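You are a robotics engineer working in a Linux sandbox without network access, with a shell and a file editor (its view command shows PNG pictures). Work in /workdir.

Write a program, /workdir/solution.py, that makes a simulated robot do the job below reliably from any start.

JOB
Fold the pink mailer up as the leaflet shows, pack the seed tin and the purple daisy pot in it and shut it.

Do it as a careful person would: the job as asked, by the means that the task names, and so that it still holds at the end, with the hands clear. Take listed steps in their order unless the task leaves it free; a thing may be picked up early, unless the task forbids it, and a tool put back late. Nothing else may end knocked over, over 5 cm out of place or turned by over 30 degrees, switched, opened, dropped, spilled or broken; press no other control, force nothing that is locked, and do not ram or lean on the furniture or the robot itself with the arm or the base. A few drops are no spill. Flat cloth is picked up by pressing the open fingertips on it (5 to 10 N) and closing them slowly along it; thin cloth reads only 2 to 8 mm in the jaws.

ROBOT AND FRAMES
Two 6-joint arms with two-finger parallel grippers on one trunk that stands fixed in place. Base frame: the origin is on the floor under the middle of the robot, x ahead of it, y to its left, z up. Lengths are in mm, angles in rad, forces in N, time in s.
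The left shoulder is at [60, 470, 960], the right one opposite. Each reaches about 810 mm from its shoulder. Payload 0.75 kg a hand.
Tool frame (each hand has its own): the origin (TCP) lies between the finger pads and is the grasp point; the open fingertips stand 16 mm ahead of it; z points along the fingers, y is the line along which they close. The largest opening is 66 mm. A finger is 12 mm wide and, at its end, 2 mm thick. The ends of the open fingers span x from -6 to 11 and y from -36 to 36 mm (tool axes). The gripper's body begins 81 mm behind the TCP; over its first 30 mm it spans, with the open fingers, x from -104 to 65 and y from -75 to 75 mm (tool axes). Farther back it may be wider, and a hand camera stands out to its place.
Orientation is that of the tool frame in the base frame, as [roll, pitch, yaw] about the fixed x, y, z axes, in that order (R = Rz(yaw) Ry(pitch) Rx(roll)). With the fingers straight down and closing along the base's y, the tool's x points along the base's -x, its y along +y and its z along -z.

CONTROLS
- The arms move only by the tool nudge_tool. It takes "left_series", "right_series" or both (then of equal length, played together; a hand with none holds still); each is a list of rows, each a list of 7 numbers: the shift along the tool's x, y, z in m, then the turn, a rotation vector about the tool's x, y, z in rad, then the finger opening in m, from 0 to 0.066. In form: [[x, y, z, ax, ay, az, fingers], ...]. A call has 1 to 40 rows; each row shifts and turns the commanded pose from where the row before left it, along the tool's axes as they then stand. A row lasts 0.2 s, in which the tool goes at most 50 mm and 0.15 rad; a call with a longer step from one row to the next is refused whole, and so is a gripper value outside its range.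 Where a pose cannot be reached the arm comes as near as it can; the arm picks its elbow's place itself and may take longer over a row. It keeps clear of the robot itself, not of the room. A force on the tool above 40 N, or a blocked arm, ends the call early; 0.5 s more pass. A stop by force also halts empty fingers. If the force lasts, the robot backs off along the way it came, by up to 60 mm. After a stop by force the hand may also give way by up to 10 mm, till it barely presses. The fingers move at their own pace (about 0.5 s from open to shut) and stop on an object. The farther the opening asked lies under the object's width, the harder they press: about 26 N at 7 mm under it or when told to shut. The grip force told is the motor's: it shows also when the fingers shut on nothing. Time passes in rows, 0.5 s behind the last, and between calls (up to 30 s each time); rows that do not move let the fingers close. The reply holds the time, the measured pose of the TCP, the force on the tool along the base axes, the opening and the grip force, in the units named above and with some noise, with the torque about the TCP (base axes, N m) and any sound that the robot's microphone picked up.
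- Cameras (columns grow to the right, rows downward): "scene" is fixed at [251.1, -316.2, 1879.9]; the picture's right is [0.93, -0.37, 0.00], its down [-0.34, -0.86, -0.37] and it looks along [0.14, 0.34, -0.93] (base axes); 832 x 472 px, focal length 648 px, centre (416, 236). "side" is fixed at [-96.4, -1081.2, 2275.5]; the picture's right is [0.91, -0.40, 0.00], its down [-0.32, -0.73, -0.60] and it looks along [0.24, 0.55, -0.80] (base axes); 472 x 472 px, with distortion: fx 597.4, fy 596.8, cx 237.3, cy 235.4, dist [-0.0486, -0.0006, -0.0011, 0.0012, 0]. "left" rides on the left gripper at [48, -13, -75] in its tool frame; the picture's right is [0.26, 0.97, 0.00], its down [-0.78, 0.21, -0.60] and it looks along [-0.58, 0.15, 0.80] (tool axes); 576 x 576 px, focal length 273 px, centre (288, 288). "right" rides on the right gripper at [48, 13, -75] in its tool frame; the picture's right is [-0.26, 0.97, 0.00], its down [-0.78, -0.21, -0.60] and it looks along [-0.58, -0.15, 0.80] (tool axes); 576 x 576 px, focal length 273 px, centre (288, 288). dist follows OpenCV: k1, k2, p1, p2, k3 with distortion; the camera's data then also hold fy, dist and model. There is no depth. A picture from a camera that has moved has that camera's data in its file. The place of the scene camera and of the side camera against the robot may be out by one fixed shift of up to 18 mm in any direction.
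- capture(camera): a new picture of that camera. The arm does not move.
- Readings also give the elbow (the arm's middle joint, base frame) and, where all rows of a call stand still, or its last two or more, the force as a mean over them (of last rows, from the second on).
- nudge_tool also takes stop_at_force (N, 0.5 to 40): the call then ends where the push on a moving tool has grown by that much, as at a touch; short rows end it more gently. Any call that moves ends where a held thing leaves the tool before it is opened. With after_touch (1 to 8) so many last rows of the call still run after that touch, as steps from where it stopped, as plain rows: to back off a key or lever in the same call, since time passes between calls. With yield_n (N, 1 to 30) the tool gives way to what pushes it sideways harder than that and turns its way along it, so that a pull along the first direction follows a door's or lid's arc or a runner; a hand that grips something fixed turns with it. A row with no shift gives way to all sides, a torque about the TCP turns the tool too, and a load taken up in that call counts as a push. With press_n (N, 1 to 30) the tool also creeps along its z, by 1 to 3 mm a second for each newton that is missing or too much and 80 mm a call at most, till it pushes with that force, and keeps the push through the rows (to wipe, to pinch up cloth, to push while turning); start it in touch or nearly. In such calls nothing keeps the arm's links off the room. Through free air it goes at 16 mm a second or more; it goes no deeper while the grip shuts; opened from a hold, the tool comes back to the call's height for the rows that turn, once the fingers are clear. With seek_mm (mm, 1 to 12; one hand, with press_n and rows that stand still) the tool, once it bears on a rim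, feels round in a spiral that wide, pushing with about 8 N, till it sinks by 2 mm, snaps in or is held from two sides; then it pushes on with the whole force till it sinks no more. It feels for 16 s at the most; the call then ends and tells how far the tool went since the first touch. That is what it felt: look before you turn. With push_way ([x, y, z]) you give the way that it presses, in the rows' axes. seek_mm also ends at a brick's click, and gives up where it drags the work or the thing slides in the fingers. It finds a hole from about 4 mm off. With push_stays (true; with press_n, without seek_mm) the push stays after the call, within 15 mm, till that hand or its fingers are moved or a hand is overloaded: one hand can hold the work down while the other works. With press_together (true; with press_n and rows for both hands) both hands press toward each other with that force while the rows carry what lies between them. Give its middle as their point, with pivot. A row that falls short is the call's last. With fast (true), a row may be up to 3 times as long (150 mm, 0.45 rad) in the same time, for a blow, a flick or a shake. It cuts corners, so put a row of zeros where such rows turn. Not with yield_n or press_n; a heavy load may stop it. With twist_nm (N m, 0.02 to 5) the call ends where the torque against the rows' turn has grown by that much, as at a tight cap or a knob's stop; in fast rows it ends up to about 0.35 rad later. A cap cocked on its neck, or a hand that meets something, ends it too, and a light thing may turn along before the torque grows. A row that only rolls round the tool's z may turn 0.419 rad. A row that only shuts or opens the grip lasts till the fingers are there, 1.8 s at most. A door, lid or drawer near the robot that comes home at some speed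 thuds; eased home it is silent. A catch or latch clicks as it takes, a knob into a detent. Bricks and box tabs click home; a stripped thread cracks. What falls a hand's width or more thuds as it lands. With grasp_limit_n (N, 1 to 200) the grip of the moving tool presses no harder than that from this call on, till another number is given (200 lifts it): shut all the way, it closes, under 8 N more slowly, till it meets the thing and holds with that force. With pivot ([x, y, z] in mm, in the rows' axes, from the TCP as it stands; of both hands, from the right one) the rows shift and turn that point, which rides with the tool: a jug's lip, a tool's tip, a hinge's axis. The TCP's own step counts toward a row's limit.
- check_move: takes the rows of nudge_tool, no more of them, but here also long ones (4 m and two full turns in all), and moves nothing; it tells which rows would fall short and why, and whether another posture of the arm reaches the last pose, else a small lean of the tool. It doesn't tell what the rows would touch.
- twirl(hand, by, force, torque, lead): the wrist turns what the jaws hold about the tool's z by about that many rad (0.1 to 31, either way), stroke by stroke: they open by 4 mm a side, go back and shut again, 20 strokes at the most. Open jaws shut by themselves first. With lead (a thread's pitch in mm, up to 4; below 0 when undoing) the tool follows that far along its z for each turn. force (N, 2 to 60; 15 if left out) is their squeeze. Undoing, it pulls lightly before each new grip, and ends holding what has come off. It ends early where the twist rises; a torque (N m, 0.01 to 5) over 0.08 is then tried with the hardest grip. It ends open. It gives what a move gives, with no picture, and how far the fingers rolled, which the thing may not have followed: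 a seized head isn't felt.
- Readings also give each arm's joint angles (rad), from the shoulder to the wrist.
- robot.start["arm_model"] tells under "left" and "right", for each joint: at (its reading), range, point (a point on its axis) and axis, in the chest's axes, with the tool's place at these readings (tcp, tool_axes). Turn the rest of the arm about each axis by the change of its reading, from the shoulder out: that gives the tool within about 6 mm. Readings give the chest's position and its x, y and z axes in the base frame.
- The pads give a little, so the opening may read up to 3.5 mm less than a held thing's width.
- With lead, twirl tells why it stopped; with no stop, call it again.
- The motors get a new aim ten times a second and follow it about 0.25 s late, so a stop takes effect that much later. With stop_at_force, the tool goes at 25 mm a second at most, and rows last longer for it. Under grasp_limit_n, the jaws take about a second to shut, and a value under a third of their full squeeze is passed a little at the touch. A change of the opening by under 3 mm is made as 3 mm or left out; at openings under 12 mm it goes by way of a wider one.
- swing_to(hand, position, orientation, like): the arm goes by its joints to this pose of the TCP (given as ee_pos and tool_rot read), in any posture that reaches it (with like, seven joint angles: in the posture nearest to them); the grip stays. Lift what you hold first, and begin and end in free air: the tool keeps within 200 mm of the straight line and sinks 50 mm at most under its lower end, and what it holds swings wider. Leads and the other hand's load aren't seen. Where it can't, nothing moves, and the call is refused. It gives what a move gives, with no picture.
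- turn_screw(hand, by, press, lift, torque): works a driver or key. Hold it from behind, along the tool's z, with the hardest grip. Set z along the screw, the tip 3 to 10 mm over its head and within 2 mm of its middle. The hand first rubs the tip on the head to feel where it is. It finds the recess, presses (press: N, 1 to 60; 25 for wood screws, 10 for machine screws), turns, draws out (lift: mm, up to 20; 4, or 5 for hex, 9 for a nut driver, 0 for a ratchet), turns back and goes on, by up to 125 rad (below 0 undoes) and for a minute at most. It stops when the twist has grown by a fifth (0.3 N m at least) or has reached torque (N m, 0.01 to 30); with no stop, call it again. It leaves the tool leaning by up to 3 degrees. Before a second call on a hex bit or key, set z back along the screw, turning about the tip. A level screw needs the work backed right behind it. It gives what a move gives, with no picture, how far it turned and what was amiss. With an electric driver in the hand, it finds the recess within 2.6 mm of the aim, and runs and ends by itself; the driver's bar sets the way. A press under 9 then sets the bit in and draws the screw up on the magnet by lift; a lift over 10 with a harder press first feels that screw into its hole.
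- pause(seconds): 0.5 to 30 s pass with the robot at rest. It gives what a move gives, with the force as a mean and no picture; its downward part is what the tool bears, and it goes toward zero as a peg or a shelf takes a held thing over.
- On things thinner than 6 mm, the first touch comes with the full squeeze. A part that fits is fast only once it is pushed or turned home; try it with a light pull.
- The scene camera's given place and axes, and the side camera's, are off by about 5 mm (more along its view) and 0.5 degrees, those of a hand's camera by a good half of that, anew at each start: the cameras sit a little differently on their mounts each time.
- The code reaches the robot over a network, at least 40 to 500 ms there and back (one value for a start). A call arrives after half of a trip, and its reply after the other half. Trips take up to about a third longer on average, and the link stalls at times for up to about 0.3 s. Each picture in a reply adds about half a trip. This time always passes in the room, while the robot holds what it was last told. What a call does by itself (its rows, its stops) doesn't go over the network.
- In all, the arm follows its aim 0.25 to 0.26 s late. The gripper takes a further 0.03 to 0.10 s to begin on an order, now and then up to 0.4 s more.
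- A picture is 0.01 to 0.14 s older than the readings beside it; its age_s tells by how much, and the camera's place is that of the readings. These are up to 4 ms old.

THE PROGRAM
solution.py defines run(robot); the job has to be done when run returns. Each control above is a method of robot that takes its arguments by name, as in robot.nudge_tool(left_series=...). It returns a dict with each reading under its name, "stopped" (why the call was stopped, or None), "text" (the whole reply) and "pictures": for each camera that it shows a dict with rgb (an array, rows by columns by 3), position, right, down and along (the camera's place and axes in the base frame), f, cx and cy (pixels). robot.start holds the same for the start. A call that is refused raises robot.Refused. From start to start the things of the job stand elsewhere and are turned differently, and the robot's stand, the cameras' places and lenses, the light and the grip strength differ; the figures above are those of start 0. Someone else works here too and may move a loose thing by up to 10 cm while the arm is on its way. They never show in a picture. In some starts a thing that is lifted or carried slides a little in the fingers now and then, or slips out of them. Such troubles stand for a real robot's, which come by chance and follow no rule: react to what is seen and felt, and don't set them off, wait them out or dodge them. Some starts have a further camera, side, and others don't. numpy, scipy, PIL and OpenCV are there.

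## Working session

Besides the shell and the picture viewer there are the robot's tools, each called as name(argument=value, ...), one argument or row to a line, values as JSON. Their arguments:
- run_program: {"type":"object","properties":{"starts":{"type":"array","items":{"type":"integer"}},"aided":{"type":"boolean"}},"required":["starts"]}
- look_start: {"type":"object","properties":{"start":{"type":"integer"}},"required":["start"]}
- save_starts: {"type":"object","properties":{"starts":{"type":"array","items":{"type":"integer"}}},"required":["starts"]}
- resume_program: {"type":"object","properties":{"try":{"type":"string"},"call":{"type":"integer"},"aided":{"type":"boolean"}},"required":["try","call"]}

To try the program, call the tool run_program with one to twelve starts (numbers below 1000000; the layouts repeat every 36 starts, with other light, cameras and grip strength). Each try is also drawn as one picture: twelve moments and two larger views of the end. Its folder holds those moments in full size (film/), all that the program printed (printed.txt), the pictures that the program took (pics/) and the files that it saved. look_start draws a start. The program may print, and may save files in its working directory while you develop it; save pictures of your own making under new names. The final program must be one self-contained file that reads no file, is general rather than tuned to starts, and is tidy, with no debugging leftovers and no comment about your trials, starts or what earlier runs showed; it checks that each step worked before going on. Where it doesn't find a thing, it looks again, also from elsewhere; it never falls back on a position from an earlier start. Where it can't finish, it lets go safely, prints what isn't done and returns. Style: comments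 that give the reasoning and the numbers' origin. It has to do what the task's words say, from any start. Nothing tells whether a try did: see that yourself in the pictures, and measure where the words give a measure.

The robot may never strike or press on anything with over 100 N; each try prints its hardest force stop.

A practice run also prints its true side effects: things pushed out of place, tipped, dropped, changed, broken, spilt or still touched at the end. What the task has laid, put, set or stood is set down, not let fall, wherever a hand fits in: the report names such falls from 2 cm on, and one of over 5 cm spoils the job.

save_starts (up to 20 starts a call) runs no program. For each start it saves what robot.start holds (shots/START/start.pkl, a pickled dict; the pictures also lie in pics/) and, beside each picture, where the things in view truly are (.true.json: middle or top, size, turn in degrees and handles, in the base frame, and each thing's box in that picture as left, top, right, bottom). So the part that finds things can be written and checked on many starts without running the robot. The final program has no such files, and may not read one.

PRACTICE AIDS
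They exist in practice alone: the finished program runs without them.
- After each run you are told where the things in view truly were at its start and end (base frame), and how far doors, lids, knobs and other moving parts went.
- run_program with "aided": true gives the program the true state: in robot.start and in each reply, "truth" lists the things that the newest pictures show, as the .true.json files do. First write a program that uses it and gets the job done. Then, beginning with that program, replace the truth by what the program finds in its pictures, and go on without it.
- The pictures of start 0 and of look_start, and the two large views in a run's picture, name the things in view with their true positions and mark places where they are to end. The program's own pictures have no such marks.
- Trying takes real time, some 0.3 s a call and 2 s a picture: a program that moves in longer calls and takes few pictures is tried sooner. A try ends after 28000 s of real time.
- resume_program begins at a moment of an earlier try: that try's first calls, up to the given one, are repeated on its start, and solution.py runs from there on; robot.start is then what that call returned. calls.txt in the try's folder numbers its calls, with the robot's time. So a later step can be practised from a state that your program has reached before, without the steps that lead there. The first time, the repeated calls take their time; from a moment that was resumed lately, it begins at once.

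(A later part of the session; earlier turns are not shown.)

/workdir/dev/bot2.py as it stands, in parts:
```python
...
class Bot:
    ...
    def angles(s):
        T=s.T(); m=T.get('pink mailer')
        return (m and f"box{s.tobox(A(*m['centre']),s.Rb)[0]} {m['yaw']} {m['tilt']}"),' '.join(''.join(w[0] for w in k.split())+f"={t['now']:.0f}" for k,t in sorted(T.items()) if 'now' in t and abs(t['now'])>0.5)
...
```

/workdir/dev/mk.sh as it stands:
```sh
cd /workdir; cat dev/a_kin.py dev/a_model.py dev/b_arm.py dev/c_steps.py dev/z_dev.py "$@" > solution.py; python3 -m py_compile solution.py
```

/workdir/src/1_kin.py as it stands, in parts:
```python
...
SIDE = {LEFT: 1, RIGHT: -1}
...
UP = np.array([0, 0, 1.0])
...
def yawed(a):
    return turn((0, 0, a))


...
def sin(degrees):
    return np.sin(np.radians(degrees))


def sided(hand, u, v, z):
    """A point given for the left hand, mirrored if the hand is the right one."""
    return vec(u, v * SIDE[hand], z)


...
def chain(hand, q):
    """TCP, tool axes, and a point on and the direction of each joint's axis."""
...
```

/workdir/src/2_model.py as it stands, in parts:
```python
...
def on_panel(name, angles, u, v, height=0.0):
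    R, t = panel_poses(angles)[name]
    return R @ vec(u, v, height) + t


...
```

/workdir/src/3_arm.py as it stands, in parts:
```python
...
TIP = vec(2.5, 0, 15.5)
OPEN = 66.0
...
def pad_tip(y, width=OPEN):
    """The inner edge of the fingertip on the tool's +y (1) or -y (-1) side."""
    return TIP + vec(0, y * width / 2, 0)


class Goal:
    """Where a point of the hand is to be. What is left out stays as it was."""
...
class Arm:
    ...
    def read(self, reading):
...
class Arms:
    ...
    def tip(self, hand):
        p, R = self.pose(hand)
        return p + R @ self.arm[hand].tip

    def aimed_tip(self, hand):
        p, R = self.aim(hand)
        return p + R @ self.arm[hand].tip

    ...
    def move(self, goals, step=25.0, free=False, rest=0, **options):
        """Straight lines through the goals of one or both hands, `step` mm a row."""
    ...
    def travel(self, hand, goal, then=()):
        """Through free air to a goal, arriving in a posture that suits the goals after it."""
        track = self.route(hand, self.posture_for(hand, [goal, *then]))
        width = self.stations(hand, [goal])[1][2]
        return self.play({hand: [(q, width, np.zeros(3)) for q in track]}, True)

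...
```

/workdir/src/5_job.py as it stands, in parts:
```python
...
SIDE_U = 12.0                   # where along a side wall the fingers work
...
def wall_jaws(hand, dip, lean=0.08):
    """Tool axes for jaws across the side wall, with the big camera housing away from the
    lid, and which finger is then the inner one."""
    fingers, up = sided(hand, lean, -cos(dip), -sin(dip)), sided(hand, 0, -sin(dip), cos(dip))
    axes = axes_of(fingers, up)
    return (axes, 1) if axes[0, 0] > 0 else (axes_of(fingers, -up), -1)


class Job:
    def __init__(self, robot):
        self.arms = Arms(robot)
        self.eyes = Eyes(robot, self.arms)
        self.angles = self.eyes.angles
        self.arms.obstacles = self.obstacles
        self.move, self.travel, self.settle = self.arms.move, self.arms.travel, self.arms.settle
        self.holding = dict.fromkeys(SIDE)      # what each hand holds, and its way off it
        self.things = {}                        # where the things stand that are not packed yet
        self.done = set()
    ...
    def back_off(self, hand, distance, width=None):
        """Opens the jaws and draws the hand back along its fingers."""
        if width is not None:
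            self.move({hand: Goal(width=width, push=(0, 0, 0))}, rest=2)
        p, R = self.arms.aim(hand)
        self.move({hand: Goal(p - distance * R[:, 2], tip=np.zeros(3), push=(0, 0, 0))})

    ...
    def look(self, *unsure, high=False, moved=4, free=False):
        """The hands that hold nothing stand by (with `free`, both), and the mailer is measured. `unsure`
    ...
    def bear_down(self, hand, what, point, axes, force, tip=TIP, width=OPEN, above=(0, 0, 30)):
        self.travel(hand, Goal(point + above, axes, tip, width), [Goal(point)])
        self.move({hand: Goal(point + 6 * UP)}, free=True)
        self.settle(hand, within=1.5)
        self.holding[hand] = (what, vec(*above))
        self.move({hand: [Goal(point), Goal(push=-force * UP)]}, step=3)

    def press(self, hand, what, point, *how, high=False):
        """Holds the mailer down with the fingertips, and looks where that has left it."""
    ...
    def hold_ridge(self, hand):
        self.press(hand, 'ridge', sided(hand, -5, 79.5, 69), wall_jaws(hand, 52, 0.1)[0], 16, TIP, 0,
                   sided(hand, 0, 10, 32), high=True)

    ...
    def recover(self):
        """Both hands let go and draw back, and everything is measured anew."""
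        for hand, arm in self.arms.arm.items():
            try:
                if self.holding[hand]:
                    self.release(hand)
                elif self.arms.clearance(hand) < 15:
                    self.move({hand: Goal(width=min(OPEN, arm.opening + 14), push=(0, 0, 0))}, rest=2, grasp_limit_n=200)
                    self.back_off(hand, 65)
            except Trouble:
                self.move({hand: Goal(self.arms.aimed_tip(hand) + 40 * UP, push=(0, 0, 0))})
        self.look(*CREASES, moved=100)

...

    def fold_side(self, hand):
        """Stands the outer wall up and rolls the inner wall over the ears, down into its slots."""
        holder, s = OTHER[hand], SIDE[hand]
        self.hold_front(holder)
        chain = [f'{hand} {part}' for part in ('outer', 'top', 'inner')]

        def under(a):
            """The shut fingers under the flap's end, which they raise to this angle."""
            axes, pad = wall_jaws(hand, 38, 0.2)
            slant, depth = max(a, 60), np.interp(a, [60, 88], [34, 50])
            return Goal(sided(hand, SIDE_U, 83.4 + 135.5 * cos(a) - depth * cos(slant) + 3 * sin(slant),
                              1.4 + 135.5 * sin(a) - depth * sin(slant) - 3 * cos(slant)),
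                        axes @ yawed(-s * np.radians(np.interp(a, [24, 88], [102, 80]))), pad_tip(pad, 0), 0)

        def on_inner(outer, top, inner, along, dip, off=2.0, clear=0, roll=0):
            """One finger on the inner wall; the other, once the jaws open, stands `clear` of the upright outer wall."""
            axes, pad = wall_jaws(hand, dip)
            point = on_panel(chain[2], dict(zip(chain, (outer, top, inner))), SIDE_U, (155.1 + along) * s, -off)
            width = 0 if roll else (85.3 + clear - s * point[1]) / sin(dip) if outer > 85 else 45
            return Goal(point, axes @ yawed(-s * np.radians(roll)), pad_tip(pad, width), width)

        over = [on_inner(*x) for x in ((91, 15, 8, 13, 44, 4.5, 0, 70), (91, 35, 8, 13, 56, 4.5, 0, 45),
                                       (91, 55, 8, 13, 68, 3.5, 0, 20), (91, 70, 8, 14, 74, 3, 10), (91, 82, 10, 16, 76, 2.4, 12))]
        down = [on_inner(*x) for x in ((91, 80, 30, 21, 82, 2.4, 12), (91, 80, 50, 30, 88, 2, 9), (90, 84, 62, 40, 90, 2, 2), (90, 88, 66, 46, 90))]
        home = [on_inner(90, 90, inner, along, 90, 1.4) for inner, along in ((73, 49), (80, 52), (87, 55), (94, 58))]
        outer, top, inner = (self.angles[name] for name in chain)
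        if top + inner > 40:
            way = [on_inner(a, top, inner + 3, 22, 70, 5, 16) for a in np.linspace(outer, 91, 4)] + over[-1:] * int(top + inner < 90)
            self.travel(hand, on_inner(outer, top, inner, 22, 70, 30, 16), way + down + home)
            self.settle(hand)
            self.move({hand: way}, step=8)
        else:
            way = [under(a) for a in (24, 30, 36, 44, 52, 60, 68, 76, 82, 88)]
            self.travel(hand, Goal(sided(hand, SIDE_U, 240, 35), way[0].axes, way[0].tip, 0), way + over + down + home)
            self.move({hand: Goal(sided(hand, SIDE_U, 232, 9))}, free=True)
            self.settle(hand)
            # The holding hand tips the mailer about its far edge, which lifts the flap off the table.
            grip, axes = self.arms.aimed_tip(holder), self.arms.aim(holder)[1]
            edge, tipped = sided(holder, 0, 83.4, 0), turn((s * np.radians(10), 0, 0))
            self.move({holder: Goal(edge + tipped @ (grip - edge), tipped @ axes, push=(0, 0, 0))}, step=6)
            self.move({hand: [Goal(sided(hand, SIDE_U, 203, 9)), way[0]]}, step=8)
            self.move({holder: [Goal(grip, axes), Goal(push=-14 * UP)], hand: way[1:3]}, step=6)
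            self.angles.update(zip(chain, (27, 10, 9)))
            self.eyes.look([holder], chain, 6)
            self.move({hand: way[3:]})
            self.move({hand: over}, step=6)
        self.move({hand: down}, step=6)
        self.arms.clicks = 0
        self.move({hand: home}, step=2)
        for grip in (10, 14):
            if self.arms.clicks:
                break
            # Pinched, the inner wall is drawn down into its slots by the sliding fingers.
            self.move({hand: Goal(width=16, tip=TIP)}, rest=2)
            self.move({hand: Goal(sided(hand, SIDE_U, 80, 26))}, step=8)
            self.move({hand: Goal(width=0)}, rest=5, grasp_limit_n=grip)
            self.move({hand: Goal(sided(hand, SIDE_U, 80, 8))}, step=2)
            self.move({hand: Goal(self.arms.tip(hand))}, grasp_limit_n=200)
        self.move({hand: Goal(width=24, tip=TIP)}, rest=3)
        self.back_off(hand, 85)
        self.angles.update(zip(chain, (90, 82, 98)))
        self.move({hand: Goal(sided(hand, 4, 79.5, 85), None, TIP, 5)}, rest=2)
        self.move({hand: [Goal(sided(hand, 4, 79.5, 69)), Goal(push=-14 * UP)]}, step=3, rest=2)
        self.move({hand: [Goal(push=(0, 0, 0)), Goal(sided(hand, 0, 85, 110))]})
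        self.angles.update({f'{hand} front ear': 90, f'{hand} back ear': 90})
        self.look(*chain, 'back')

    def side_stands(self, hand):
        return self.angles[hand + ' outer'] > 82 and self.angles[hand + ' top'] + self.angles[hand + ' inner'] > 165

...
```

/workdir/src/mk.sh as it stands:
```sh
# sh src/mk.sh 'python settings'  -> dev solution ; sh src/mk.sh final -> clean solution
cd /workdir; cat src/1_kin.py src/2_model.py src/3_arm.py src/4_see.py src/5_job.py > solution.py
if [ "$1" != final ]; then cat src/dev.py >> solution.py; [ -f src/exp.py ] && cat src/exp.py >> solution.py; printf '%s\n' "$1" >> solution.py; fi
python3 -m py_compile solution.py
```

resume_program(
  try="063_start21",
  call=454,
  aided=true,
)

```text
start 21: the program ran to its end; ended at 1171 s after 240 calls; force stops 2, the hardest at 40 N; side effects: gift box front is still touched; picture: runs/064_start21/film.png
truly, at the start (base frame, mm): pink mailer middle [344.0, 71.0, 741.0], turned -89.0 degrees; seed tin middle [460.0, -129.0, 749.0], turned 55.0 degrees; pink mailer inside top [348.0, 71.0, 743.0], turned -89.0 degrees; purple daisy pot middle [611.0, -109.0, 758.0], turned -142.0 degrees; pink mailer left back ear middle [427.0, 176.0, 741.0], turned to 0.0 degrees (shut 90.0, open 0.0); pink mailer left outer wall middle [342.0, 187.0, 741.0], turned to -0.0 degrees (shut 90.0, open 0.0); pink mailer left wall top middle [341.0, 223.0, 741.0], turned to 0.0 degrees (shut 90.0, open 0.0); pink mailer back wall middle [430.0, 73.0, 741.0], turned to -0.0 degrees (shut 90.0, open 0.0); pink mailer left inner wall middle [341.0, 258.0, 741.0], turned to 0.0 degrees (shut 90.0, open 0.0); pink mailer left front ear middle [257.0, 174.0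, 741.0], turned to -0.0 degrees (shut 90.0, open 0.0); pink mailer left lid wing middle [514.0, 170.0, 741.0], turned to 0.0 degrees (shut 90.0, open 0.0); pink mailer front wall middle [258.0, 70.0, 741.0], turned to -0.0 degrees (shut 90.0, open 0.0); pink mailer lid middle [515.0, 74.0, 741.0], turned to -0.0 degrees (shut 90.0, open 0.0); pink mailer right back ear middle [430.0, -31.0, 741.0], turned to 0.0 degrees (shut 90.0, open 0.0); pink mailer right outer wall middle [345.0, -45.0, 741.0], turned to -0.0 degrees (shut 90.0, open 0.0); pink mailer right lid wing middle [517.0, -22.0, 741.0], turned to 0.0 degrees (shut 90.0, open 0.0)
truly, at the end (base frame, mm): pink mailer middle [408.0, 104.0, 742.0], turned -94.0 degrees; seed tin middle [555.0, -206.0, 749.0], turned 53.0 degrees; pink mailer inside top [412.0, 103.0, 743.0], turned -94.0 degrees; purple daisy pot middle [611.0, -109.0, 758.0], turned -142.0 degrees; pink mailer front wall middle [354.0, 108.0, 774.0], turned to 89.4 degrees (shut 90.0, open 0.0); pink mailer left front ear middle [384.0, 186.0, 773.0], turned to 89.5 degrees (shut 90.0, open 0.0); pink mailer left inner wall middle [414.0, 180.0, 776.0], turned to 100.2 degrees (shut 90.0, open 0.0); pink mailer left outer wall middle [414.0, 187.0, 774.0], turned to 89.7 degrees (shut 90.0, open 0.0); pink mailer left wall top middle [414.0, 184.0, 807.0], turned to 79.1 degrees (shut 90.0, open 0.0); pink mailer left back ear middle [445.0, 181.0, 773.0], turned to 89.5 degrees (shut 90.0, open 0.0); pink mailer back wall middle [463.0, 99.0, 774.0], turned to 88.2 degrees (shut 90.0, open 0.0); pink mailer right front ear middle [371.0, 31.0, 773.0], turned to 101.2 degrees (shut 90.0, open 0.0); pink mailer right inner wall middle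 [401.0, 14.0, 805.0], turned to 61.6 degrees (shut 90.0, open 0.0); pink mailer right lid wing middle [464.0, 3.0, 858.0], turned to -1.4 degrees (shut 90.0, open 0.0); pink mailer right back ear middle [433.0, 26.0, 773.0], turned to 101.2 degrees (shut 90.0, open 0.0); pink mailer lid middle [471.0, 99.0, 859.0], turned to -6.2 degrees (shut 90.0, open 0.0)
truly, parts that move: pink mailer left back ear turns from 90 (shut) to 0 (open) degrees: 0 at the start, -18.5 to 172 on the way, 89.5 at the end; pink mailer left outer wall turns from 90 (shut) to 0 (open) degrees: -0 at the start, -0 to 91 on the way, 89.7 at the end; pink mailer left wall top turns from 90 (shut) to 0 (open) degrees: 0 at the start, 0 to 85.8 on the way, 79.1 at the end; pink mailer back wall turns from 90 (shut) to 0 (open) degrees: -0 at the start, -0 to 147.3 on the way, 88.2 at the end; pink mailer left inner wall turns from 90 (shut) to 0 (open) degrees: 0 at the start, 0 to 109.3 on the way, 100.2 at the end; pink mailer left front ear turns from 90 (shut) to 0 (open) degrees: -0 at the start, -10.8 to 172 on the way, 89.5 at the end; pink mailer left lid wing turns from 90 (shut) to 0 (open) degrees: 0 at the start, -14 to 71.1 on the way, -0.3 at the end; pink mailer front wall turns from 90 (shut) to 0 (open) degrees: -0 at the start, -0 to 143.1 on the way, 89.4 at the end
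```

```bash
cd /workdir; cut -c1-170 runs/064_start21/out.txt | sed 's/fold_side//' | sed -n 8,150p
```

```text
463 ~ |l [15 197 21] e[3 1 1] F[5 0 -6] box(2,-5,-1,t8) LO=2
464  |l [15 196 25] e[3 3 -1] F[4 2 -5] box(2,-5,-1,t8) LT=2
465 ~ |r [-57 -38 50] e[0 0 1] F[-4 -8 2] w1.8 |l [12 190 33] e[0 1 -1] F[4 -1 -6] box(2,-5,-2,t2) LO=15 LT=8 LI=7 RO=1
466 ~ |r [-56 -36 45] e[1 0 -1] F[-4 -7 5] w1.8 |l [13 185 41] e[1 1 -1] F[5 0 -7] box(3,-5,-3,t0) front=90 LO=22
467  |r [-56 -36 45] e[0 0 -1] F[-4 -9 16] w1.8 |l [12 181 48] e[0 2 -2] F[1 1 -5] box(3,-5,-3,t0) LO=24
470 LOOK [382.6  27.   -6. ] LO=25 LT=9 LI=8
471 ~ |l [13 166 65] e[1 -1 0] F[-1 1 -6] LO=35 LT=10 LI=9 LFE=84
472 ~ |l [13 137 86] e[1 0 -1] F[0 1 -6] LO=56 LT=7 LI=6 LFE=87
473 ~ |l [13 109 90] e[1 1 0] F[-4 2 2] LO=73
474  |l [14 90 87] e[2 0 0] F[-4 3 3] LO=85 LT=5 LI=4 LFE=89
475 ~ |l [34 81 93] e[4 1 1] F[-5 3 2] LO=90
476 ~ |l [36 75 95] e[7 2 3] F[-1 3 -3] LT=8 LI=6
477 ~ |l [36 72 94] e[8 5 1] F[0 2 -3] LT=10 LFE=93
478 ~ |l [35 67 95] e[9 6 2] F[0 4 -3] LT=12 LI=8 LFE=97
479 ~ |l [34 65 91] e[11 9 1] F[-5 7 2] LFE=107
480 ~ |l [33 62 89] e[13 11 1] F[-6 9 4] LT=15 LFE=110
481 ~ |l [31 60 88] e[14 8 4] F[-3 7 3] w7.7 box(1,-1,-1,t0) LT=21
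482 ~ |l [28 62 85] e[15 4 7] F[1 2 6] w25.2 box(2,-2,-1,t0) LT=32 LI=10 LFE=112
483  |l [24 61 76] e[12 1 7] F[-1 4 4] w38.9 box(2,-2,-1,t0) LT=59 LFE=110
484 ~ |l [23 63 69] e[11 2 8] F[-4 6 6] w41.6 box(2,-2,-1,t0) LT=74 LI=13
485 ~ |l [18 54 57] e[6 -4 8] F[-3 4 5] w41.9 box(2,-2,-1,t0) LT=79 LI=39 LFE=106
486 ~ |l [15 50 46] e[3 -5 6] F[-4 5 5] w38.0 box(2,-2,-1,t0) LT=83 LI=49 LFE=100
487 ~ |l [10 50 31] e[-2 -4 1] F[-1 0 4] w32.2 box(2,-1,-1,t0) LO=88 LI=65 LFE=93 LBE=89
488  |l [10 51 26] e[-2 -4 0] F[-3 2 4] w32.2 box(2,-1,-1,t0) LI=69
489 ~ |l [10 65 23] e[-2 -4 0] F[-2 1 4] w26.8 box(2,-1,-1,t0) back=83 LT=85 LI=74
490 ~ |l [12 66 21] e[0 -4 1] F[0 -1 4] w24.1 box(2,-1,-1,t0) LI=78 LFE=91
491 ~ |l [12 67 18] e[0 -5 2] F[2 -2 5] w22.0 box(2,-1,-1,t0) LI=80
492 ~ |l [12 68 18] e[0 -6 4] F[1 -1 11] w19.6 box(2,-1,-1,t0) LT=82 LI=86
#    >> 493 stopped in row 2 (left hand): the held thing left the tool; the commanded pose is now the measured one
496 ~ |l [14 73 13] e[2 -2 1] F[1 -1 3] w13.7 LO=90 LT=70 LI=108
497 ~ |l [14 74 12] e[2 -4 3] F[2 -3 10] w8.3 LT=72 LFE=90
498  |l [14 74 12] e[2 -5 4] F[1 -3 10] w8.6
499  |l [15 79 10] e[3 -3 2] F[2 -2 2] w15.7 LI=106
500 ~ |l [17 77 23] e[5 -4 3] F[1 0 -4] w15.7 LT=74
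501  |l [16 77 29] e[4 -3 3] F[1 -1 -4] w15.7
502  |l [17 77 30] e[5 -3 4] F[1 -1 0] w8.6 box(2,0,-0,t0) LT=78 LI=102
503 ~ |l [17 77 30] e[5 -3 8] F[-7 5 14] w8.6 box(2,0,-0,t0)
504 ~ |l [17 77 29] e[5 -3 11] F[-1 2 18] w8.6 box(2,0,-0,t0)
#    >> 505 heard: click, click
505 ~ |l [18 77 28] e[6 -3 14] F[-4 5 20] w8.8 box(2,0,-0,t0) LT=80
506 ~ |l [19 77 26] e[7 -3 16] F[-6 5 21] w9.0 box(2,0,-0,t0) back=86
507  |l [19 77 24] e[7 -3 16] F[-5 6 20] w8.8 box(2,0,-0,t0) lid=-7
508  |l [21 75 28] e[2 -1 4] F[-8 6 -2] w8.8 box(4,-1,-2,t3) lid=-11 LW=-9
509  |l [24 74 31] e[5 -2 7] F[-1 -1 -2] w23.8 box(3,-1,-1,t0) lid=-9 LI=100 LW=-5
510 .back_off~ |l [18 74 85] e[6 -3 4] F[1 -1 -3] w23.8 box(3,-1,-1,t0) back=88 lid=-7 LW=0
511 .back_off |l [11 74 126] e[2 -3 2] F[1 0 -4] w23.8 box(3,-1,-1,t0)
512  |l [5 78 87] e[1 -1 2] F[1 -1 3] w4.1 box(3,-1,-1,t0)
513 ~ |l [6 78 83] e[2 -1 3] F[1 -1 3] w4.1 box(3,-1,-1,t0)
514 ~ |l [6 78 77] e[2 -1 2] F[-1 0 3] w4.1 box(3,-1,-1,t0)
515 ~ |l [6 78 71] e[2 -2 2] F[0 0 3] w4.1 box(3,-1,-1,t0)
516 ~ |l [5 78 69] e[1 -1 0] F[2 -2 11] w4.3 box(3,-1,-1,t0)
517  |l [5 78 69] e[1 -1 0] F[0 1 13] w4.3 box(3,-1,-1,t0)
518 ~ |l [5 80 69] e[1 0 0] F[-2 3 4] w4.3 box(3,-1,-1,t0)
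519 ~ |l [3 82 90] e[1 0 1] F[3 -2 -4] w4.1 box(3,-1,-1,t0)
520  |l [6 84 114] e[6 -1 4] F[1 0 -5] w4.1 box(3,-1,-1,t0)
524 LOOK [385.6  26.   -7.3] LO=90 LT=79 LI=100 back=88
# c524 fold the left side wall [386  26  -7] front=90 back=88 lid=-7 LO=90 LT=79 LI=100 LFE=90 LBE=90 RFE=101 RBE=101
-- fold the right side wall
525 release.back_off~ |r [-61 -38 33] e[0 -4 -13] F[-1 -4 -1] w26.6
526 release.back_off |r [-60 -35 35] e[1 -1 -11] F[-2 -3 -2] w39.6
527 release.back_off~ |r [-57 -49 87] e[2 3 1] F[4 8 -4] w39.6
528 release.back_off |r [-58 -59 106] e[1 2 1] F[2 6 -3] w39.6
532 LOOK [385.9  26.1  -7. ] front=90
533 hold_front.travel |l [-50 52 96] e[4 -3 3] F[-4 4 2] w50.0
534 .hold_front |l [-53 36 47] e[1 0 0] F[-4 3 2] w50.0
535 .hold_front |l [-53 35 46] e[2 -1 0] F[4 -3 -5] w7.9 box(2,-0,-1,t0)
536 hold_front.pinch |l [-54 36 47] e[1 0 0] F[0 0 1] w1.8 box(2,1,-0,t0)
537 .hold_front~ |l [-54 36 47] e[1 0 0] F[1 -1 2] w1.8
538 .hold_front |l [-55 36 47] e[0 0 0] F[4 -4 8] w1.8
541 LOOK [387.3  26.8  -7.4] front=90
542 .travel |r [12 -241 33] e[0 -1 -2] F[-5 -1 3]
543  |r [11 -233 8] e[-1 -1 -1] F[-3 -2 5]
547 ~ |l [-57 38 49] e[-1 -1 -1] F[6 -4 2] w1.8 box(-2,0,-1,t3)
548  |l [-56 41 53] e[1 -2 -1] F[6 -4 -4] w1.8 box(0,0,0,t8)
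549 ~ |r [11 -217 11] e[-1 0 2] F[-2 -3 4] box(0,0,0,t8)
550 ~ |r [13 -204 11] e[1 -1 2] F[-2 -4 4] box(1,1,0,t8)
551 ~ |r [16 -199 20] e[4 -3 0] F[-2 -4 -5] box(3,4,1,t8) RO=4 RT=3 RI=2
552  |r [16 -196 26] e[4 -3 0] F[-1 -4 -6] box(3,4,1,t8) RO=6 RI=4
553 ~ |l [-54 36 50] e[2 -1 1] F[-5 4 2] w1.8 |r [13 -189 34] e[1 0 0] F[0 -1 -6] box(2,0,1,t2) RO=20 RT=8 RI=8
554 ~ |l [-54 34 47] e[2 -1 0] F[-5 4 6] w1.8 |r [13 -185 41] e[1 -1 -1] F[-1 -2 -6] box(2,-0,1,t0) RO=27
555  |l [-54 34 46] e[3 -1 0] F[-1 3 14] w1.8 |r [13 -180 49] e[1 -1 -2] F[0 -3 -6] box(2,-0,1,t0) RO=30
558 LOOK [389.6  26.2  -6.5] RO=31 RT=9 RI=8
559 ~ |r [14 -154 76] e[2 -2 -1] F[1 -2 -6] RO=48 RI=6
560 ~ |r [14 -125 91] e[2 -2 1] F[-3 -4 1] RO=67 RT=6
561 ~ |r [15 -100 93] e[3 -1 4] F[-5 -5 2] RO=82
562  |r [13 -91 91] e[1 -1 4] F[-4 -5 4] RO=88 RI=4
563 ~ |r [33 -82 96] e[3 -1 4] F[-5 -7 3] RO=91 RT=10 RI=7
564 ~ |r [37 -76 97] e[7 -3 5] F[-4 -8 3] RT=13 RI=10
565 ~ |r [36 -70 98] e[9 -2 5] F[-4 -8 3] RT=19 RI=12
566 ~ |r [35 -64 98] e[9 -3 5] F[-5 -8 3] RT=24
567 ~ |r [34 -58 97] e[11 -2 6] F[-4 -8 2] RT=31
568 ~ |r [31 -53 94] e[11 -1 7] F[-3 -8 4] RT=38
569 ~ |r [27 -51 92] e[10 1 9] F[-3 -7 2] w8.1 RT=42
570 ~ |r [21 -54 87] e[8 4 9] F[-4 -6 4] w25.9 RT=49
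571  |r [18 -56 79] e[6 3 10] F[-3 -6 4] w38.9 RT=61
572 ~ |r [18 -58 68] e[6 3 6] F[-4 -9 4] w41.8 RT=79
573 ~ |r [16 -54 57] e[4 4 8] F[-4 -9 5] w41.8 RT=96
574 ~ |r [17 -53 49] e[5 3 9] F[-5 -10 7] w38.2 RI=25 RBE=98
575 ~ |r [18 -55 38] e[6 -1 7] F[-1 -3 6] w33.5 RT=99 RI=40 RFE=96 RBE=95
576  |r [18 -56 33] e[6 -2 7] F[-3 -4 8] w31.1 RI=48
#    >> 577 stopped in row 2 (right hand): the held thing left the tool; the commanded pose is now the measured one
580 ~ |r [18 -70 28] e[6 -2 5] F[2 0 6] w27.0 RI=56 RFE=94 RW=-2
581 ~ |r [18 -71 26] e[6 -1 6] F[2 3 8] w24.1 RI=60 RBE=93
582 ~ |r [18 -72 25] e[6 0 9] F[3 3 12] w23.2 RI=62
583 ~ |r [18 -72 25] e[6 2 11] F[0 -2 8] w22.3 RFE=92 RBE=91
584 ~ |r [18 -73 25] e[6 3 14] F[4 1 6] w21.4 RO=89 RT=95 RI=67
585 ~ |r [18 -74 26] e[6 4 16] F[4 3 8] w20.2 RT=91 RI=73
586  |r [18 -74 26] e[6 5 17] F[3 2 8] w19.8 RT=89 RI=75
587  |r [18 -77 26] e[6 5 17] F[3 3 8] w20.0
588 ~ |r [18 -77 26] e[6 3 6] F[2 1 -4] w19.3 RT=87 RI=78 RFE=89
589  |r [16 -80 27] e[4 0 1] F[2 2 -8] w17.1 RT=80 RI=90
590  |r [16 -80 28] e[4 0 2] F[0 -2 -7] w16.6 RT=78 RI=92
591 ~ |r [16 -80 26] e[4 0 4] F[4 4 7] w16.4
592 ~ |r [16 -80 26] e[4 0 8] F[1 -2 12] w16.2
593 ~ |r [16 -79 26] e[4 1 12] F[-2 -4 14] w16.0 RT=74 RI=96
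594 ~ |r [17 -79 25] e[5 1 15] F[-2 -5 16] w16.4
595  |r [17 -79 23] e[5 1 15] F[-2 -6 17] w16.6
596  |r [19 -81 26] e[2 -2 3] F[-4 -7 -8] w8.5 box(1,2,1,t2) back=86 RT=70 RI=110 RBE=90
597  |r [19 -78 29] e[2 1 6] F[-2 -4 -5] w16.0 box(1,2,1,t1) RT=74 RI=96 RW=-4
598  |r [16 -79 29] e[4 1 3] F[8 11 -4] w15.8 box(1,2,-0,t0)
599  |r [16 -81 29] e[4 -1 3] F[5 4 0] w12.4 box(1,2,-0,t0) RT=71 RI=104 RW=-2
600 ~ |r [16 -81 29] e[4 -1 7] F[-1 -5 12] w10.4 box(1,2,-0,t0) RT=69 RI=109
601 ~ |r [16 -81 29] e[4 -1 11] F[-5 -10 16] w10.1 box(1,2,0,t0) RFE=91
602 ~ |r [16 -81 26] e[4 -1 12] F[-5 -11 16] w10.3 box(1,2,0,t0)
603 ~ |r [16 -81 23] e[4 -1 13] F[-5 -11 17] w10.3 box(1,2,0,t0)
604  |r [17 -81 21] e[5 -1 13] F[-5 -10 18] w10.3 box(1,2,0,t0)
605  |r [18 -81 21] e[2 0 0] F[-4 -10 -1] w8.3 box(2,3,1,t0) RI=110 RFE=90
606  |r [17 -77 23] e[1 4 2] F[-1 -1 -3] w24.3 box(2,3,1,t0) RI=95
607 .back_off~ |r [10 -79 76] e[0 2 -3] F[1 0 -5] w24.3 box(1,2,0,t0) back=88 RO=86 RT=60 RI=68
608 .back_off |r [7 -79 121] e[1 2 0] F[-1 0 -4] w24.1 box(1,2,0,t0) RO=53 RT=55 RI=61
609  |r [2 -80 86] e[-2 0 1] F[0 -1 2] w4.3 box(1,2,0,t0)
610 ~ |r [2 -79 81] e[-2 1 1] F[0 -1 3] w4.3 box(1,2,0,t0)
611 ~ |r [2 -78 78] e[-2 1 3] F[0 1 2] w4.3 box(1,2,0,t0)
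612 ~ |r [2 -78 72] e[-2 1 3] F[2 1 2] w4.3 box(1,2,0,t0)
613 ~ |r [2 -79 68] e[-2 0 -1] F[3 5 15] w4.1 box(1,2,0,t0) RO=51 RI=63
614  |r [2 -79 68] e[-2 0 -1] F[2 3 14] w4.5 box(1,2,0,t0)
615 ~ |r [2 -79 68] e[-2 0 -1] F[-1 0 6] w4.5 box(1,2,0,t0)
616 ~ |r [1 -83 86] e[-1 -1 -4] F[1 0 -4] w4.3 box(1,2,0,t0)
617  |r [2 -82 111] e[2 3 1] F[1 0 -4] w4.3 box(1,2,0,t0)
621 LOOK [391.   28.   -6.3] RO=51 RT=55 RI=64 back=88
622 .travel |r [12 -103 95] e[0 2 4] F[-3 -6 2] w45.0
626 ~ |r [13 -104 78] e[1 -2 -1] F[-3 -3 2] w45.0
627 ~ |r [13 -99 68] e[1 0 1] F[-2 -4 1] w45.0
```

```bash
cd /workdir; cut -c1-150 runs/064_start21/out.txt | sed 's/fold_side//' | sed -n 151,215p; cat runs/064_start21/sum.txt | cut -c1-200
```

```text
628 ~ |r [14 -84 70] e[2 -1 1] F[-5 -6 1] w45.0
629 ~ |r [16 -67 78] e[4 1 10] F[-8 -11 13] w45.2 RO=69 RI=61
630  |r [15 -43 85] e[3 12 23] F[-5 -5 18] w48.4 RO=90
631 ~ |r [16 -52 75] e[4 10 15] F[-5 -6 13] w44.3
632 ~ |r [16 -50 70] e[4 9 15] F[-4 -7 13] w44.5
633 ~ |r [17 -50 67] e[5 6 23] F[-11 -15 24] w41.6 RFE=99 RBE=99
#    >> 634 stopped in row 2 (right hand): the force on the tool passed its limit at 40 N (the readings are from after the stop); the commanded pose i
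634  |r [20 -50 67] e[0 0 0] F[-3 -3 6] w35.5 box(2,2,1,t0) RFE=111 RBE=111
# trying again to fold the right side wall: a move ended early: stopped in row 2 (right hand): the force on the tool passed its limit at 40 N (the rea
635 release.back_off |l [-51 33 50] e[4 -3 4] F[-1 0 -3] w40.0 box(3,4,2,t0) RFE=101 RBE=101
636 release.back_off~ |l [-47 47 94] e[7 -7 9] F[5 -5 -4] w40.0 box(3,4,2,t0)
637 release.back_off |l [-49 56 115] e[6 -7 9] F[6 -5 -2] w40.0 box(3,38,2,t0) RO=57
638 recover |r [22 -47 71] e[2 4 4] F[-1 -1 -3] w51.8 box(3,38,2,t0) RO=52
639 recover.back_off~ |r [18 -62 136] e[6 6 11] F[0 1 -4] w51.8 box(3,38,2,t0)
640 recover.back_off |r [14 -63 159] e[5 5 12] F[2 2 -3] w51.8 box(3,38,2,t0)
647 LOOK [398.   66.   -4.8] front=89 back=88 lid=-6 tuck=0 LO=90 LT=79 LI=100 LFE=90 LBE=90 LW=-0 RO=52 RT=56 RI=62 RFE=101 RBE=101 RW=-2
648 hold_front.travel |l [-55 54 94] e[-1 -1 1] F[-4 4 2] w49.9
649 .hold_front |l [-54 37 47] e[0 1 1] F[-4 2 3] w49.9
650 .hold_front |l [-54 35 47] e[1 -1 1] F[1 -1 0] w8.5
651 hold_front.pinch |l [-54 34 48] e[1 -2 2] F[2 -2 0] w1.8 box(2,-2,-0,t0)
652 .hold_front~ |l [-54 34 48] e[0 -2 1] F[0 -1 8] w1.8 box(1,-2,-1,t0)
653 .hold_front |l [-54 34 48] e[1 -2 1] F[4 -3 14] w1.8 box(1,-2,-1,t0)
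657 LOOK [399.   64.   -5.4] front=90
658 .travel |r [14 -106 92] e[2 -1 -1] F[-5 -5 2] w44.8
662 ~ |r [14 -101 82] e[2 -1 1] F[-4 -3 1] w44.8
663 ~ |r [13 -99 68] e[1 -1 0] F[-4 -6 1] w44.8
664 ~ |r [14 -82 70] e[2 0 0] F[-5 -6 1] w44.8
665 ~ |r [15 -68 78] e[3 0 9] F[-7 -11 10] w45.0 RO=67
666  |r [15 -46 85] e[3 9 22] F[-4 -7 15] w48.6 RO=86
667 ~ |r [15 -56 74] e[3 5 14] F[-5 -8 10] w44.5 RO=84
668 ~ |r [16 -52 70] e[4 7 15] F[-5 -8 12] w41.6 RO=88
669 ~ |r [16 -50 68] e[4 6 23] F[-9 -14 20] w40.0 RO=91
670 ~ |r [17 -50 67] e[5 4 32] F[-13 -22 28] w36.4 box(1,2,1,t0) RFE=111 RBE=111
#    >> 671 stopped in row 2 (right hand): the force on the tool passed its limit at 40 N (the readings are from after the stop); the commanded pose i
671  |r [19 -51 67] e[0 0 0] F[-3 -6 4] w31.9 box(2,4,2,t0)
# trying again to fold the right side wall: a move ended early: stopped in row 2 (right hand): the force on the tool passed its limit at 40 N (the rea
672 release.back_off |l [-52 35 50] e[3 -3 2] F[-1 0 -3] w39.8 box(2,39,1,t0) RO=57 RFE=101 RBE=101
673 release.back_off~ |l [-50 52 94] e[6 -4 8] F[6 -4 -5] w39.8 box(2,39,1,t0)
674 release.back_off |l [-49 60 114] e[7 -5 7] F[4 -4 -4] w39.8 box(2,39,1,t0)
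675 recover |r [20 -49 69] e[1 2 2] F[0 1 -4] w48.2 box(3,40,1,t0) RO=52
676 recover.back_off~ |r [13 -63 138] e[3 5 13] F[2 1 -3] w48.2 box(3,40,1,t0)
677 recover.back_off |r [11 -66 158] e[3 3 12] F[0 0 -3] w48.2 box(3,40,1,t0)
684 LOOK [405.3 104.   -4.5] front=89 back=88 lid=-6 tuck=0 LO=90 LT=79 LI=100 LFE=90 LBE=90 LW=-0 RO=52 RT=56 RI=62 RFE=101 RBE=101 RW=-1
685 hold_front.travel |l [-53 55 92] e[1 0 -1] F[-4 3 2] w49.9
686 .hold_front |l [-53 36 46] e[1 0 -1] F[-4 3 4] w49.9
687 .hold_front |l [-53 35 45] e[2 -1 -1] F[4 -2 -2] w8.6
688 hold_front.pinch |l [-53 35 45] e[2 -1 -2] F[2 -1 0] w1.8 box(3,-1,-0,t0)
689 .hold_front~ |l [-53 35 45] e[2 -1 -2] F[3 -2 3] w1.8 box(3,-0,-0,t0)
690 .hold_front |l [-53 35 45] e[2 -1 -2] F[1 -1 9] w1.8 box(3,-0,0,t0)
694 LOOK [408.  104.   -4.2] front=89
# trying again to fold the right side wall: the right arm cannot reach [411.1  33.6 790.1]
# NOT DONE fold the right side wall
   >> 493 stopped in row 2 (left hand): the held thing left the tool; the commanded pose is now the measured one
   >> 505 heard: click, click
c524 fold the left side wall [386  26  -7] front=90 back=88 lid=-7 LO=90 LT=79 LI=100 LFE=90 LBE=90 RFE=101 RBE=101
   >> 577 stopped in row 2 (right hand): the held thing left the tool; the commanded pose is now the measured one
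   >> 634 stopped in row 2 (right hand): the force on the tool passed its limit at 40 N (the readings are from after the stop); the commanded pose is 
trying again to fold the right side wall: a move ended early: stopped in row 2 (right hand): the force on the tool passed its limit at 40 N (the readi
   >> 671 stopped in row 2 (right hand): the force on the tool passed its limit at 40 N (the readings are from after the stop); the commanded pose is 
trying again to fold the right side wall: a move ended early: stopped in row 2 (right hand): the force on the tool passed its limit at 40 N (the readi
trying again to fold the right side wall: the right arm cannot reach [411.1  33.6 790.1]
NOT DONE fold the right side wall
```

```bash
cd /workdir; python3 - <<'E'
p='src/5_job.py'; s=open(p).read()
def rep(a,b):
    global s
    assert s.count(a)==1,(s.count(a),a)
    s=s.replace(a,b)
a=s.index('        def on_inner(outer, top, inner, along, dip'); b=s.index('        else:\n            way = [under(a)')
s=s[:a]+'''        def on_inner(outer, top, inner, along, dip, off=2.0, clear=0, roll=0):
            """One finger on the inner wall; the other, once the jaws open, stands `clear` of the upright outer wall."""
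            axes, pad = wall_jaws(hand, dip)
            point = on_panel(chain[2], dict(zip(chain, (outer, top, inner))), SIDE_U, (155.1 + along) * s, -off)
            width = 0 if roll else (85.3 + clear - s * point[1]) / sin(dip)
            return Goal(point, axes @ yawed(-s * np.radians(roll)), pad_tip(pad, width), width)

        def on_outer(a, off=2.0):
            """One finger under the ridge of the outer wall, the other over the inner wall."""
            (axes, pad), width = wall_jaws(hand, a / 2 + 22), np.interp(a, [70, 90], [64, 52])
            return Goal(on_panel(chain[0], {chain[0]: a}, SIDE_U, 132 * s, -off), axes, pad_tip(-pad, width), width)

        over = [on_inner(*x) for x in ((91, 15, 8, 13, 44, 4.5, 0, 70), (91, 35, 8, 13, 56, 4.5, 0, 45), (91, 55, 8, 13, 68, 3.5, 0, 20),
                                       (91, 70, 8, 14, 74, 3, 10), (91, 82, 10, 16, 76, 2.4, 12), (91, 80, 30, 22, 82, 2.4, 11))]
        down = [on_inner(*x) for x in ((91, 80, 50, 33, 88, 2, 6), (90, 82, 58, 46, 90, 2, 1), (90, 84, 64, 58, 90))]
        # The finger rises as it pushes the inner wall home, which eases the tabs over the floor.
        home = [on_inner(90, *x, 90, 1.4) for x in ((82, 78, 57), (76, 91, 54), (68, 105, 51), (64, 117, 48))]
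        outer, top, inner = (self.angles[name] for name in chain)
        if top + inner > 60:
            first, way = on_outer(outer, 12), [on_outer(a) for a in np.linspace(outer, 89, 5)]
            self.travel(hand, Goal(first.point - 60 * first.axes[:, 2], first.axes, first.tip, first.width), way + down + home)
            self.move({hand: first}, free=True)
            self.move({hand: way}, step=8)
'''+s[b:]
a=s.index('        self.move({hand: down}, step=6)'); b=s.index('    def side_stands')
s=s[:a]+'''        self.move({hand: down}, step=6)
        self.arms.clicks = 0
        self.move({hand: home}, step=3)
        for grip in (10, 13):
            if self.arms.clicks < 2:
                # Squeezed home, then lightly pinched, the inner wall is drawn down into its slots by the sliding fingers.
                self.move({hand: Goal(width=0, tip=TIP)}, rest=3, grasp_limit_n=200)
                self.move({hand: [Goal(push=-2 * grip * UP), Goal(self.arms.aimed_tip(hand) - 6 * UP)]}, step=2, rest=2, grasp_limit_n=grip)
                self.move({hand: Goal(self.arms.tip(hand) - 2 * UP, push=(0, 0, 0))})
        self.move({hand: Goal(width=24, tip=TIP)}, rest=3, grasp_limit_n=200)
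        self.back_off(hand, 85)
        self.angles.update(zip(chain, (90, 81, 98)))
        self.angles.update({f'{hand} front ear': 90, f'{hand} back ear': 90})
        self.look(*chain, 'back')
        if self.side_stands(hand) and self.arms.clicks < 2:
            self.bear_down(hand, 'ridge', *on_ridge(hand))
            self.look()

'''+s[b:]
rep('''        self.press(hand, 'ridge', sided(hand, -5, 79.5, 69), wall_jaws(hand, 52, 0.1)[0], 16, TIP, 0,
                   sided(hand, 0, 10, 32), high=True)''','''        self.press(hand, 'ridge', *on_ridge(hand), high=True)''')
rep('''class Job:
''','''def on_ridge(hand):
    """How the shut fingers bear down on a finished side wall."""
    return sided(hand, -5, 79.5, 69), wall_jaws(hand, 52, 0.1)[0], 16, TIP, 0, sided(hand, 0, 10, 32)


class Job:
''')
rep('''        """Both hands let go and draw back, and everything is measured anew."""
        for hand, arm in self.arms.arm.items():
            try:
''','''        """Both hands let go and draw back, the holding one last, and everything is measured anew."""
        for hand in sorted(SIDE, key=lambda hand: bool(self.holding[hand])):
            try:
''')
rep("min(OPEN, arm.opening + 14)","min(OPEN, self.arms.arm[hand].opening + 14)")
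open(p,'w').write(s)
E
sh src/mk.sh 'CHUNK=3'; python3 src/fake.py 21 p; grep PATH -B0 tmp/dry/sum.txt | cut -c1-200; sh src/mk.sh 'CHUNK=3; RESUME="064_start21/c524"'; sed -n 1,3p runs/064_start21/calls.txt | cut -c1-200; tail -2 runs/064_start21/calls.txt | cut -c1-200
```

```text
21 dry 575 1045 ['ALL DONE'] [ 556. -192.] [ 611. -109.] 100
PATH 74 {'l.fing+1-table': 1}
--
PATH 129 {'r.rail-platform': 6}
1 5.0 s nudge_tool
2 6.0 s swing_to
3 10.5 s nudge_tool
693 1169.7 s capture
694 1170.2 s capture
```

resume_program(
  try="064_start21",
  call=524,
  aided=true,
)

```text
start 21: the program ran to its end; ended at 1352 s after 270 calls; force stops 0; side effects: none; picture: runs/065_start21/film.png
truly, at the start (base frame, mm): pink mailer middle [344.0, 71.0, 741.0], turned -89.0 degrees; seed tin middle [460.0, -129.0, 749.0], turned 55.0 degrees; pink mailer inside top [348.0, 71.0, 743.0], turned -89.0 degrees; purple daisy pot middle [611.0, -109.0, 758.0], turned -142.0 degrees; pink mailer left back ear middle [427.0, 176.0, 741.0], turned to 0.0 degrees (shut 90.0, open 0.0); pink mailer left outer wall middle [342.0, 187.0, 741.0], turned to -0.0 degrees (shut 90.0, open 0.0); pink mailer left wall top middle [341.0, 223.0, 741.0], turned to 0.0 degrees (shut 90.0, open 0.0); pink mailer back wall middle [430.0, 73.0, 741.0], turned to -0.0 degrees (shut 90.0, open 0.0); pink mailer left inner wall middle [341.0, 258.0, 741.0], turned to 0.0 degrees (shut 90.0, open 0.0); pink mailer left front ear middle [257.0, 174.0, 741.0], turned to -0.0 degrees (shut 90.0, open 0.0); pink mailer left lid wing middle [514.0, 170.0, 741.0], turned to 0.0 degrees (shut 90.0, open 0.0); pink mailer front wall middle [258.0, 70.0, 741.0], turned to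 -0.0 degrees (shut 90.0, open 0.0); pink mailer lid middle [515.0, 74.0, 741.0], turned to -0.0 degrees (shut 90.0, open 0.0); pink mailer right back ear middle [430.0, -31.0, 741.0], turned to 0.0 degrees (shut 90.0, open 0.0); pink mailer right outer wall middle [345.0, -45.0, 741.0], turned to -0.0 degrees (shut 90.0, open 0.0); pink mailer right lid wing middle [517.0, -22.0, 741.0], turned to 0.0 degrees (shut 90.0, open 0.0)
truly, at the end (base frame, mm): pink mailer middle [393.0, 24.0, 741.0], turned -97.0 degrees; seed tin middle [386.0, 12.0, 752.0], turned 36.0 degrees; pink mailer inside top [397.0, 24.0, 743.0], turned -97.0 degrees; purple daisy pot middle [416.0, 51.0, 761.0], turned -149.0 degrees; pink mailer left wall top middle [402.0, 104.0, 807.0], turned to 79.3 degrees (shut 90.0, open 0.0); pink mailer right wall top middle [383.0, -55.0, 806.0], turned to 94.1 degrees (shut 90.0, open 0.0); pink mailer left outer wall middle [402.0, 107.0, 774.0], turned to 89.7 degrees (shut 90.0, open 0.0); pink mailer right back ear middle [412.0, -59.0, 772.0], turned to 89.6 degrees (shut 90.0, open 0.0); pink mailer right outer wall middle [383.0, -58.0, 774.0], turned to 89.6 degrees (shut 90.0, open 0.0); pink mailer right lid wing middle [385.0, -46.0, 780.0], turned to 92.8 degrees (shut 90.0, open 0.0); pink mailer left inner wall middle [402.0, 100.0, 776.0], turned to 99.9 degrees (shut 90.0, open 0.0); pink mailer left lid wing middle [402.0, 95.0, 780.0], turned to 92.8 degrees (shut 90.0, open 0.0); pink mailer right inner wall middle [384.0, -51.0, 774.0], turned to 85.2 degrees (shut 90.0, open 0.0); pink mailer left back ear middle [431.0, 100.0, 772.0], turned to 89.6 degrees (shut 90.0, open 0.0); pink mailer right front ear middle [353.0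, -51.0, 773.0], turned to 89.5 degrees (shut 90.0, open 0.0); pink mailer lid middle [393.0, 24.0, 804.0], turned to 91.3 degrees (shut 90.0, open 0.0)
truly, parts that move: pink mailer left back ear turns from 90 (shut) to 0 (open) degrees: 0 at the start, 0 to 95.3 on the way, 89.6 at the end; pink mailer left outer wall turns from 90 (shut) to 0 (open) degrees: -0 at the start, -0 to 91 on the way, 89.7 at the end; pink mailer left wall top turns from 90 (shut) to 0 (open) degrees: 0 at the start, 0 to 85.8 on the way, 79.3 at the end; pink mailer back wall turns from 90 (shut) to 0 (open) degrees: -0 at the start, -0 to 91.2 on the way, 91.2 at the end; pink mailer left inner wall turns from 90 (shut) to 0 (open) degrees: 0 at the start, 0 to 109.3 on the way, 99.9 at the end; pink mailer left front ear turns from 90 (shut) to 0 (open) degrees: -0 at the start, -0 to 111.5 on the way, 89.7 at the end; pink mailer left lid wing turns from 90 (shut) to 0 (open) degrees: 0 at the start, -9.4 to 172 on the way, 92.8 at the end; pink mailer front wall turns from 90 (shut) to 0 (open) degrees: -0 at the start, -0 to 91.2 on the way, 89.3 at the end
```

```bash
cd /workdir; cat runs/065_start21/sum.txt | cut -c1-200;  cut -c1-150 runs/065_start21/out.txt | sed 's/fold_side//' | grep -v "release\|hold_front" | sed -n 14,75p
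```

```text
   >> 568 stopped in row 3 (right hand): the held thing left the tool; the commanded pose is now the measured one
   >> 576 heard: click, click
c586 fold the right side wall [391  24  -7] front=90 back=89 lid=-6 LO=90 LT=79 LI=100 LFE=90 LBE=90 RO=90 RT=82 RI=98 RFE=90 RBE=90
c621 pack the seed tin [392  26  -7]
c650 pack the purple daisy pot [392  26  -7]
c683 bend the tuck flap [393  24  -7] tuck=71 RT=95 RI=85
c717 fold the left lid wing [393  24  -7] LW=93
c767 fold the right lid wing [393  25  -7] RW=93
c794 shut the lid [393  24  -7] lid=91 tuck=88
ALL DONE
555 ~ |r [11 -140 85] e[-1 -3 -3] F[-1 -2 -6] RO=57 RT=7 RI=6
556 ~ |r [14 -101 89] e[2 -2 0] F[-3 -5 3] RO=82 RT=5 RI=4
557  |r [13 -91 86] e[1 -2 0] F[-4 -6 2] RO=88
558 ~ |r [37 -79 93] e[5 -4 0] F[-5 -7 4] RO=91 RT=13 RI=9
559 ~ |r [38 -72 95] e[9 -6 1] F[-3 -8 4] RT=17 RI=11
560 ~ |r [35 -64 95] e[10 -6 3] F[-5 -9 4] RT=26
561 ~ |r [32 -55 92] e[11 -5 4] F[-2 -9 2] RT=37
562 ~ |r [23 -53 88] e[8 -1 6] F[-3 -7 2] w16.9 RT=47
563 ~ |r [18 -55 75] e[6 2 6] F[-4 -5 4] w39.1 RT=68
564  |r [17 -54 66] e[5 0 4] F[-4 -8 3] w41.9 RT=85
565 ~ |r [16 -47 53] e[4 3 6] F[-4 -9 4] w41.9 RT=94 RI=19
566 ~ |r [16 -46 38] e[4 -1 5] F[-3 -4 3] w41.4 box(1,2,1,t0) RT=98 RI=34 RFE=96 RBE=94
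567  |r [16 -45 25] e[4 0 6] F[-4 -7 8] w40.5 box(2,2,1,t0) RI=44
#    >> 568 stopped in row 3 (right hand): the held thing left the tool; the commanded pose is now the measured one
571 ~ |r [17 -65 22] e[5 1 8] F[0 1 -2] w29.0 box(2,4,2,t0) RI=57 RFE=94
572 ~ |r [18 -68 22] e[6 3 5] F[7 11 -1] w22.9 box(2,4,2,t0) RO=89 RT=96 RI=66 RFE=89 RBE=90
573  |r [16 -75 25] e[4 2 4] F[6 6 -2] w12.1 box(1,3,1,t0) RT=69 RI=107
574  |r [16 -81 25] e[4 0 4] F[2 4 -5] w8.3 box(2,3,1,t0) RT=77 RI=103
575 ~ |r [16 -81 25] e[4 0 3] F[4 5 6] w8.8 box(2,3,1,t0)
#    >> 576 heard: click, click
576 ~ |r [12 -81 13] e[0 0 -4] F[5 7 13] w9.2 box(1,2,0,t0) RT=82 RI=99
577  |r [12 -82 11] e[0 -1 -4] F[5 9 12] w9.0 box(1,2,0,t0)
578 ~ |r [11 -82 11] e[0 0 0] F[-2 -1 6] w8.8 box(1,2,0,t0)
579  |r [11 -82 11] e[0 0 2] F[-2 -5 2] w8.8 box(1,2,0,t0)
580  |r [11 -81 9] e[0 0 0] F[1 3 2] w23.9 box(1,2,0,t0)
581 .back_off~ |r [5 -83 88] e[2 -1 0] F[0 0 -5] w23.9 box(1,2,0,t0) RW=-2
582 .back_off |r [2 -83 108] e[1 -1 -1] F[0 0 -4] w23.9 box(1,2,0,t0)
586 LOOK [391.4  24.4  -6.7] RO=90 RT=82 RI=98 back=89
# c586 fold the right side wall [391  24  -7] front=90 back=89 lid=-6 LO=90 LT=79 LI=100 LFE=90 LBE=90 RO=90 RT=82 RI=98 RFE=90 RBE=90
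-- pack the seed tin
592 LOOK [392.3  26.   -6.5] 
593 THING seed tin [ 555. -206.] [555.0, -206.0, 749.0]
594 pick.travel |r [189 -212 61] e[1 0 1] F[-8 -5 1]
599 THING seed tin [ 555. -206.] [555.0, -206.0, 749.0]
600 pack.pick |r [187 -212 28] e[-1 0 2] F[0 1 3]
604 pack.pick |r [185 -213 6] e[-3 -1 -1] F[-3 -2 2]
605 pack.pick |r [186 -214 5] e[-2 -2 -2] F[-4 -2 3] w49.0
606 pack |r [-15 -20 83] e[-2 -1 -3] F[-5 -11 -1] w49.0
610 pack.set_down~ |r [-9 -18 50] e[0 1 -1] F[0 2 1] w49.0
611 pack.set_down |r [-7 -20 14] e[-2 -1 -3] F[-5 -9 3] w49.0
612 pack.set_down~ |r [-6 -18 9] e[-1 1 0] F[-4 -6 5] w49.0
613 pack.set_down |r [-6 -18 9] e[-1 1 3] F[-5 -9 8] w49.0
614 pack.set_down |r [-5 -17 7] e[0 2 1] F[-1 -2 2] w57.1
615 pack.set_down~ |r [-7 -19 42] e[2 0 4] F[5 10 -4] w57.1
616 pack.set_down~ |r [-13 -17 75] e[0 2 3] F[3 7 -2] w57.1
617 pack.set_down |r [-17 -20 106] e[0 -1 1] F[1 2 -3] w57.1
621 LOOK [392.3  26.   -6.5] 
# c621 pack the seed tin [392  26  -7]
-- pack the purple daisy pot
622 THING purple daisy pot [ 611. -109.] [611.0, -109.0, 758.0]
623 pick.travel |r [230 -109 90] e[-3 0 -2] F[-10 -9 1]
628 THING purple daisy pot [ 611. -109.] [611.0, -109.0, 758.0]
629 pack.pick |r [234 -110 46] e[2 -1 2] F[2 1 2]
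633 pack.pick |r [233 -112 20] e[0 -3 -1] F[-4 -3 2]
634 pack.pick |r [233 -112 17] e[0 -3 -4] F[-2 -2 2] w40.7
635 pack |r [12 23 99] e[1 -3 -1] F[-4 -12 -1] w40.7
639 pack.set_down~ |r [15 27 68] e[0 1 3] F[1 3 2] w40.7
640 pack.set_down |r [19 26 34] e[0 0 3] F[0 -1 3] w40.7
641 pack.set_down~ |r [20 27 26] e[1 1 3] F[1 3 2] w40.7
642 pack.set_down |r [20 27 23] e[1 1 3] F[1 2 2] w40.7
643 pack.set_down |r [20 27 21] e[1 1 1] F[1 3 2] w48.6
644 pack.set_down~ |r [17 26 54] e[2 0 1] F[4 12 -4] w48.6
```

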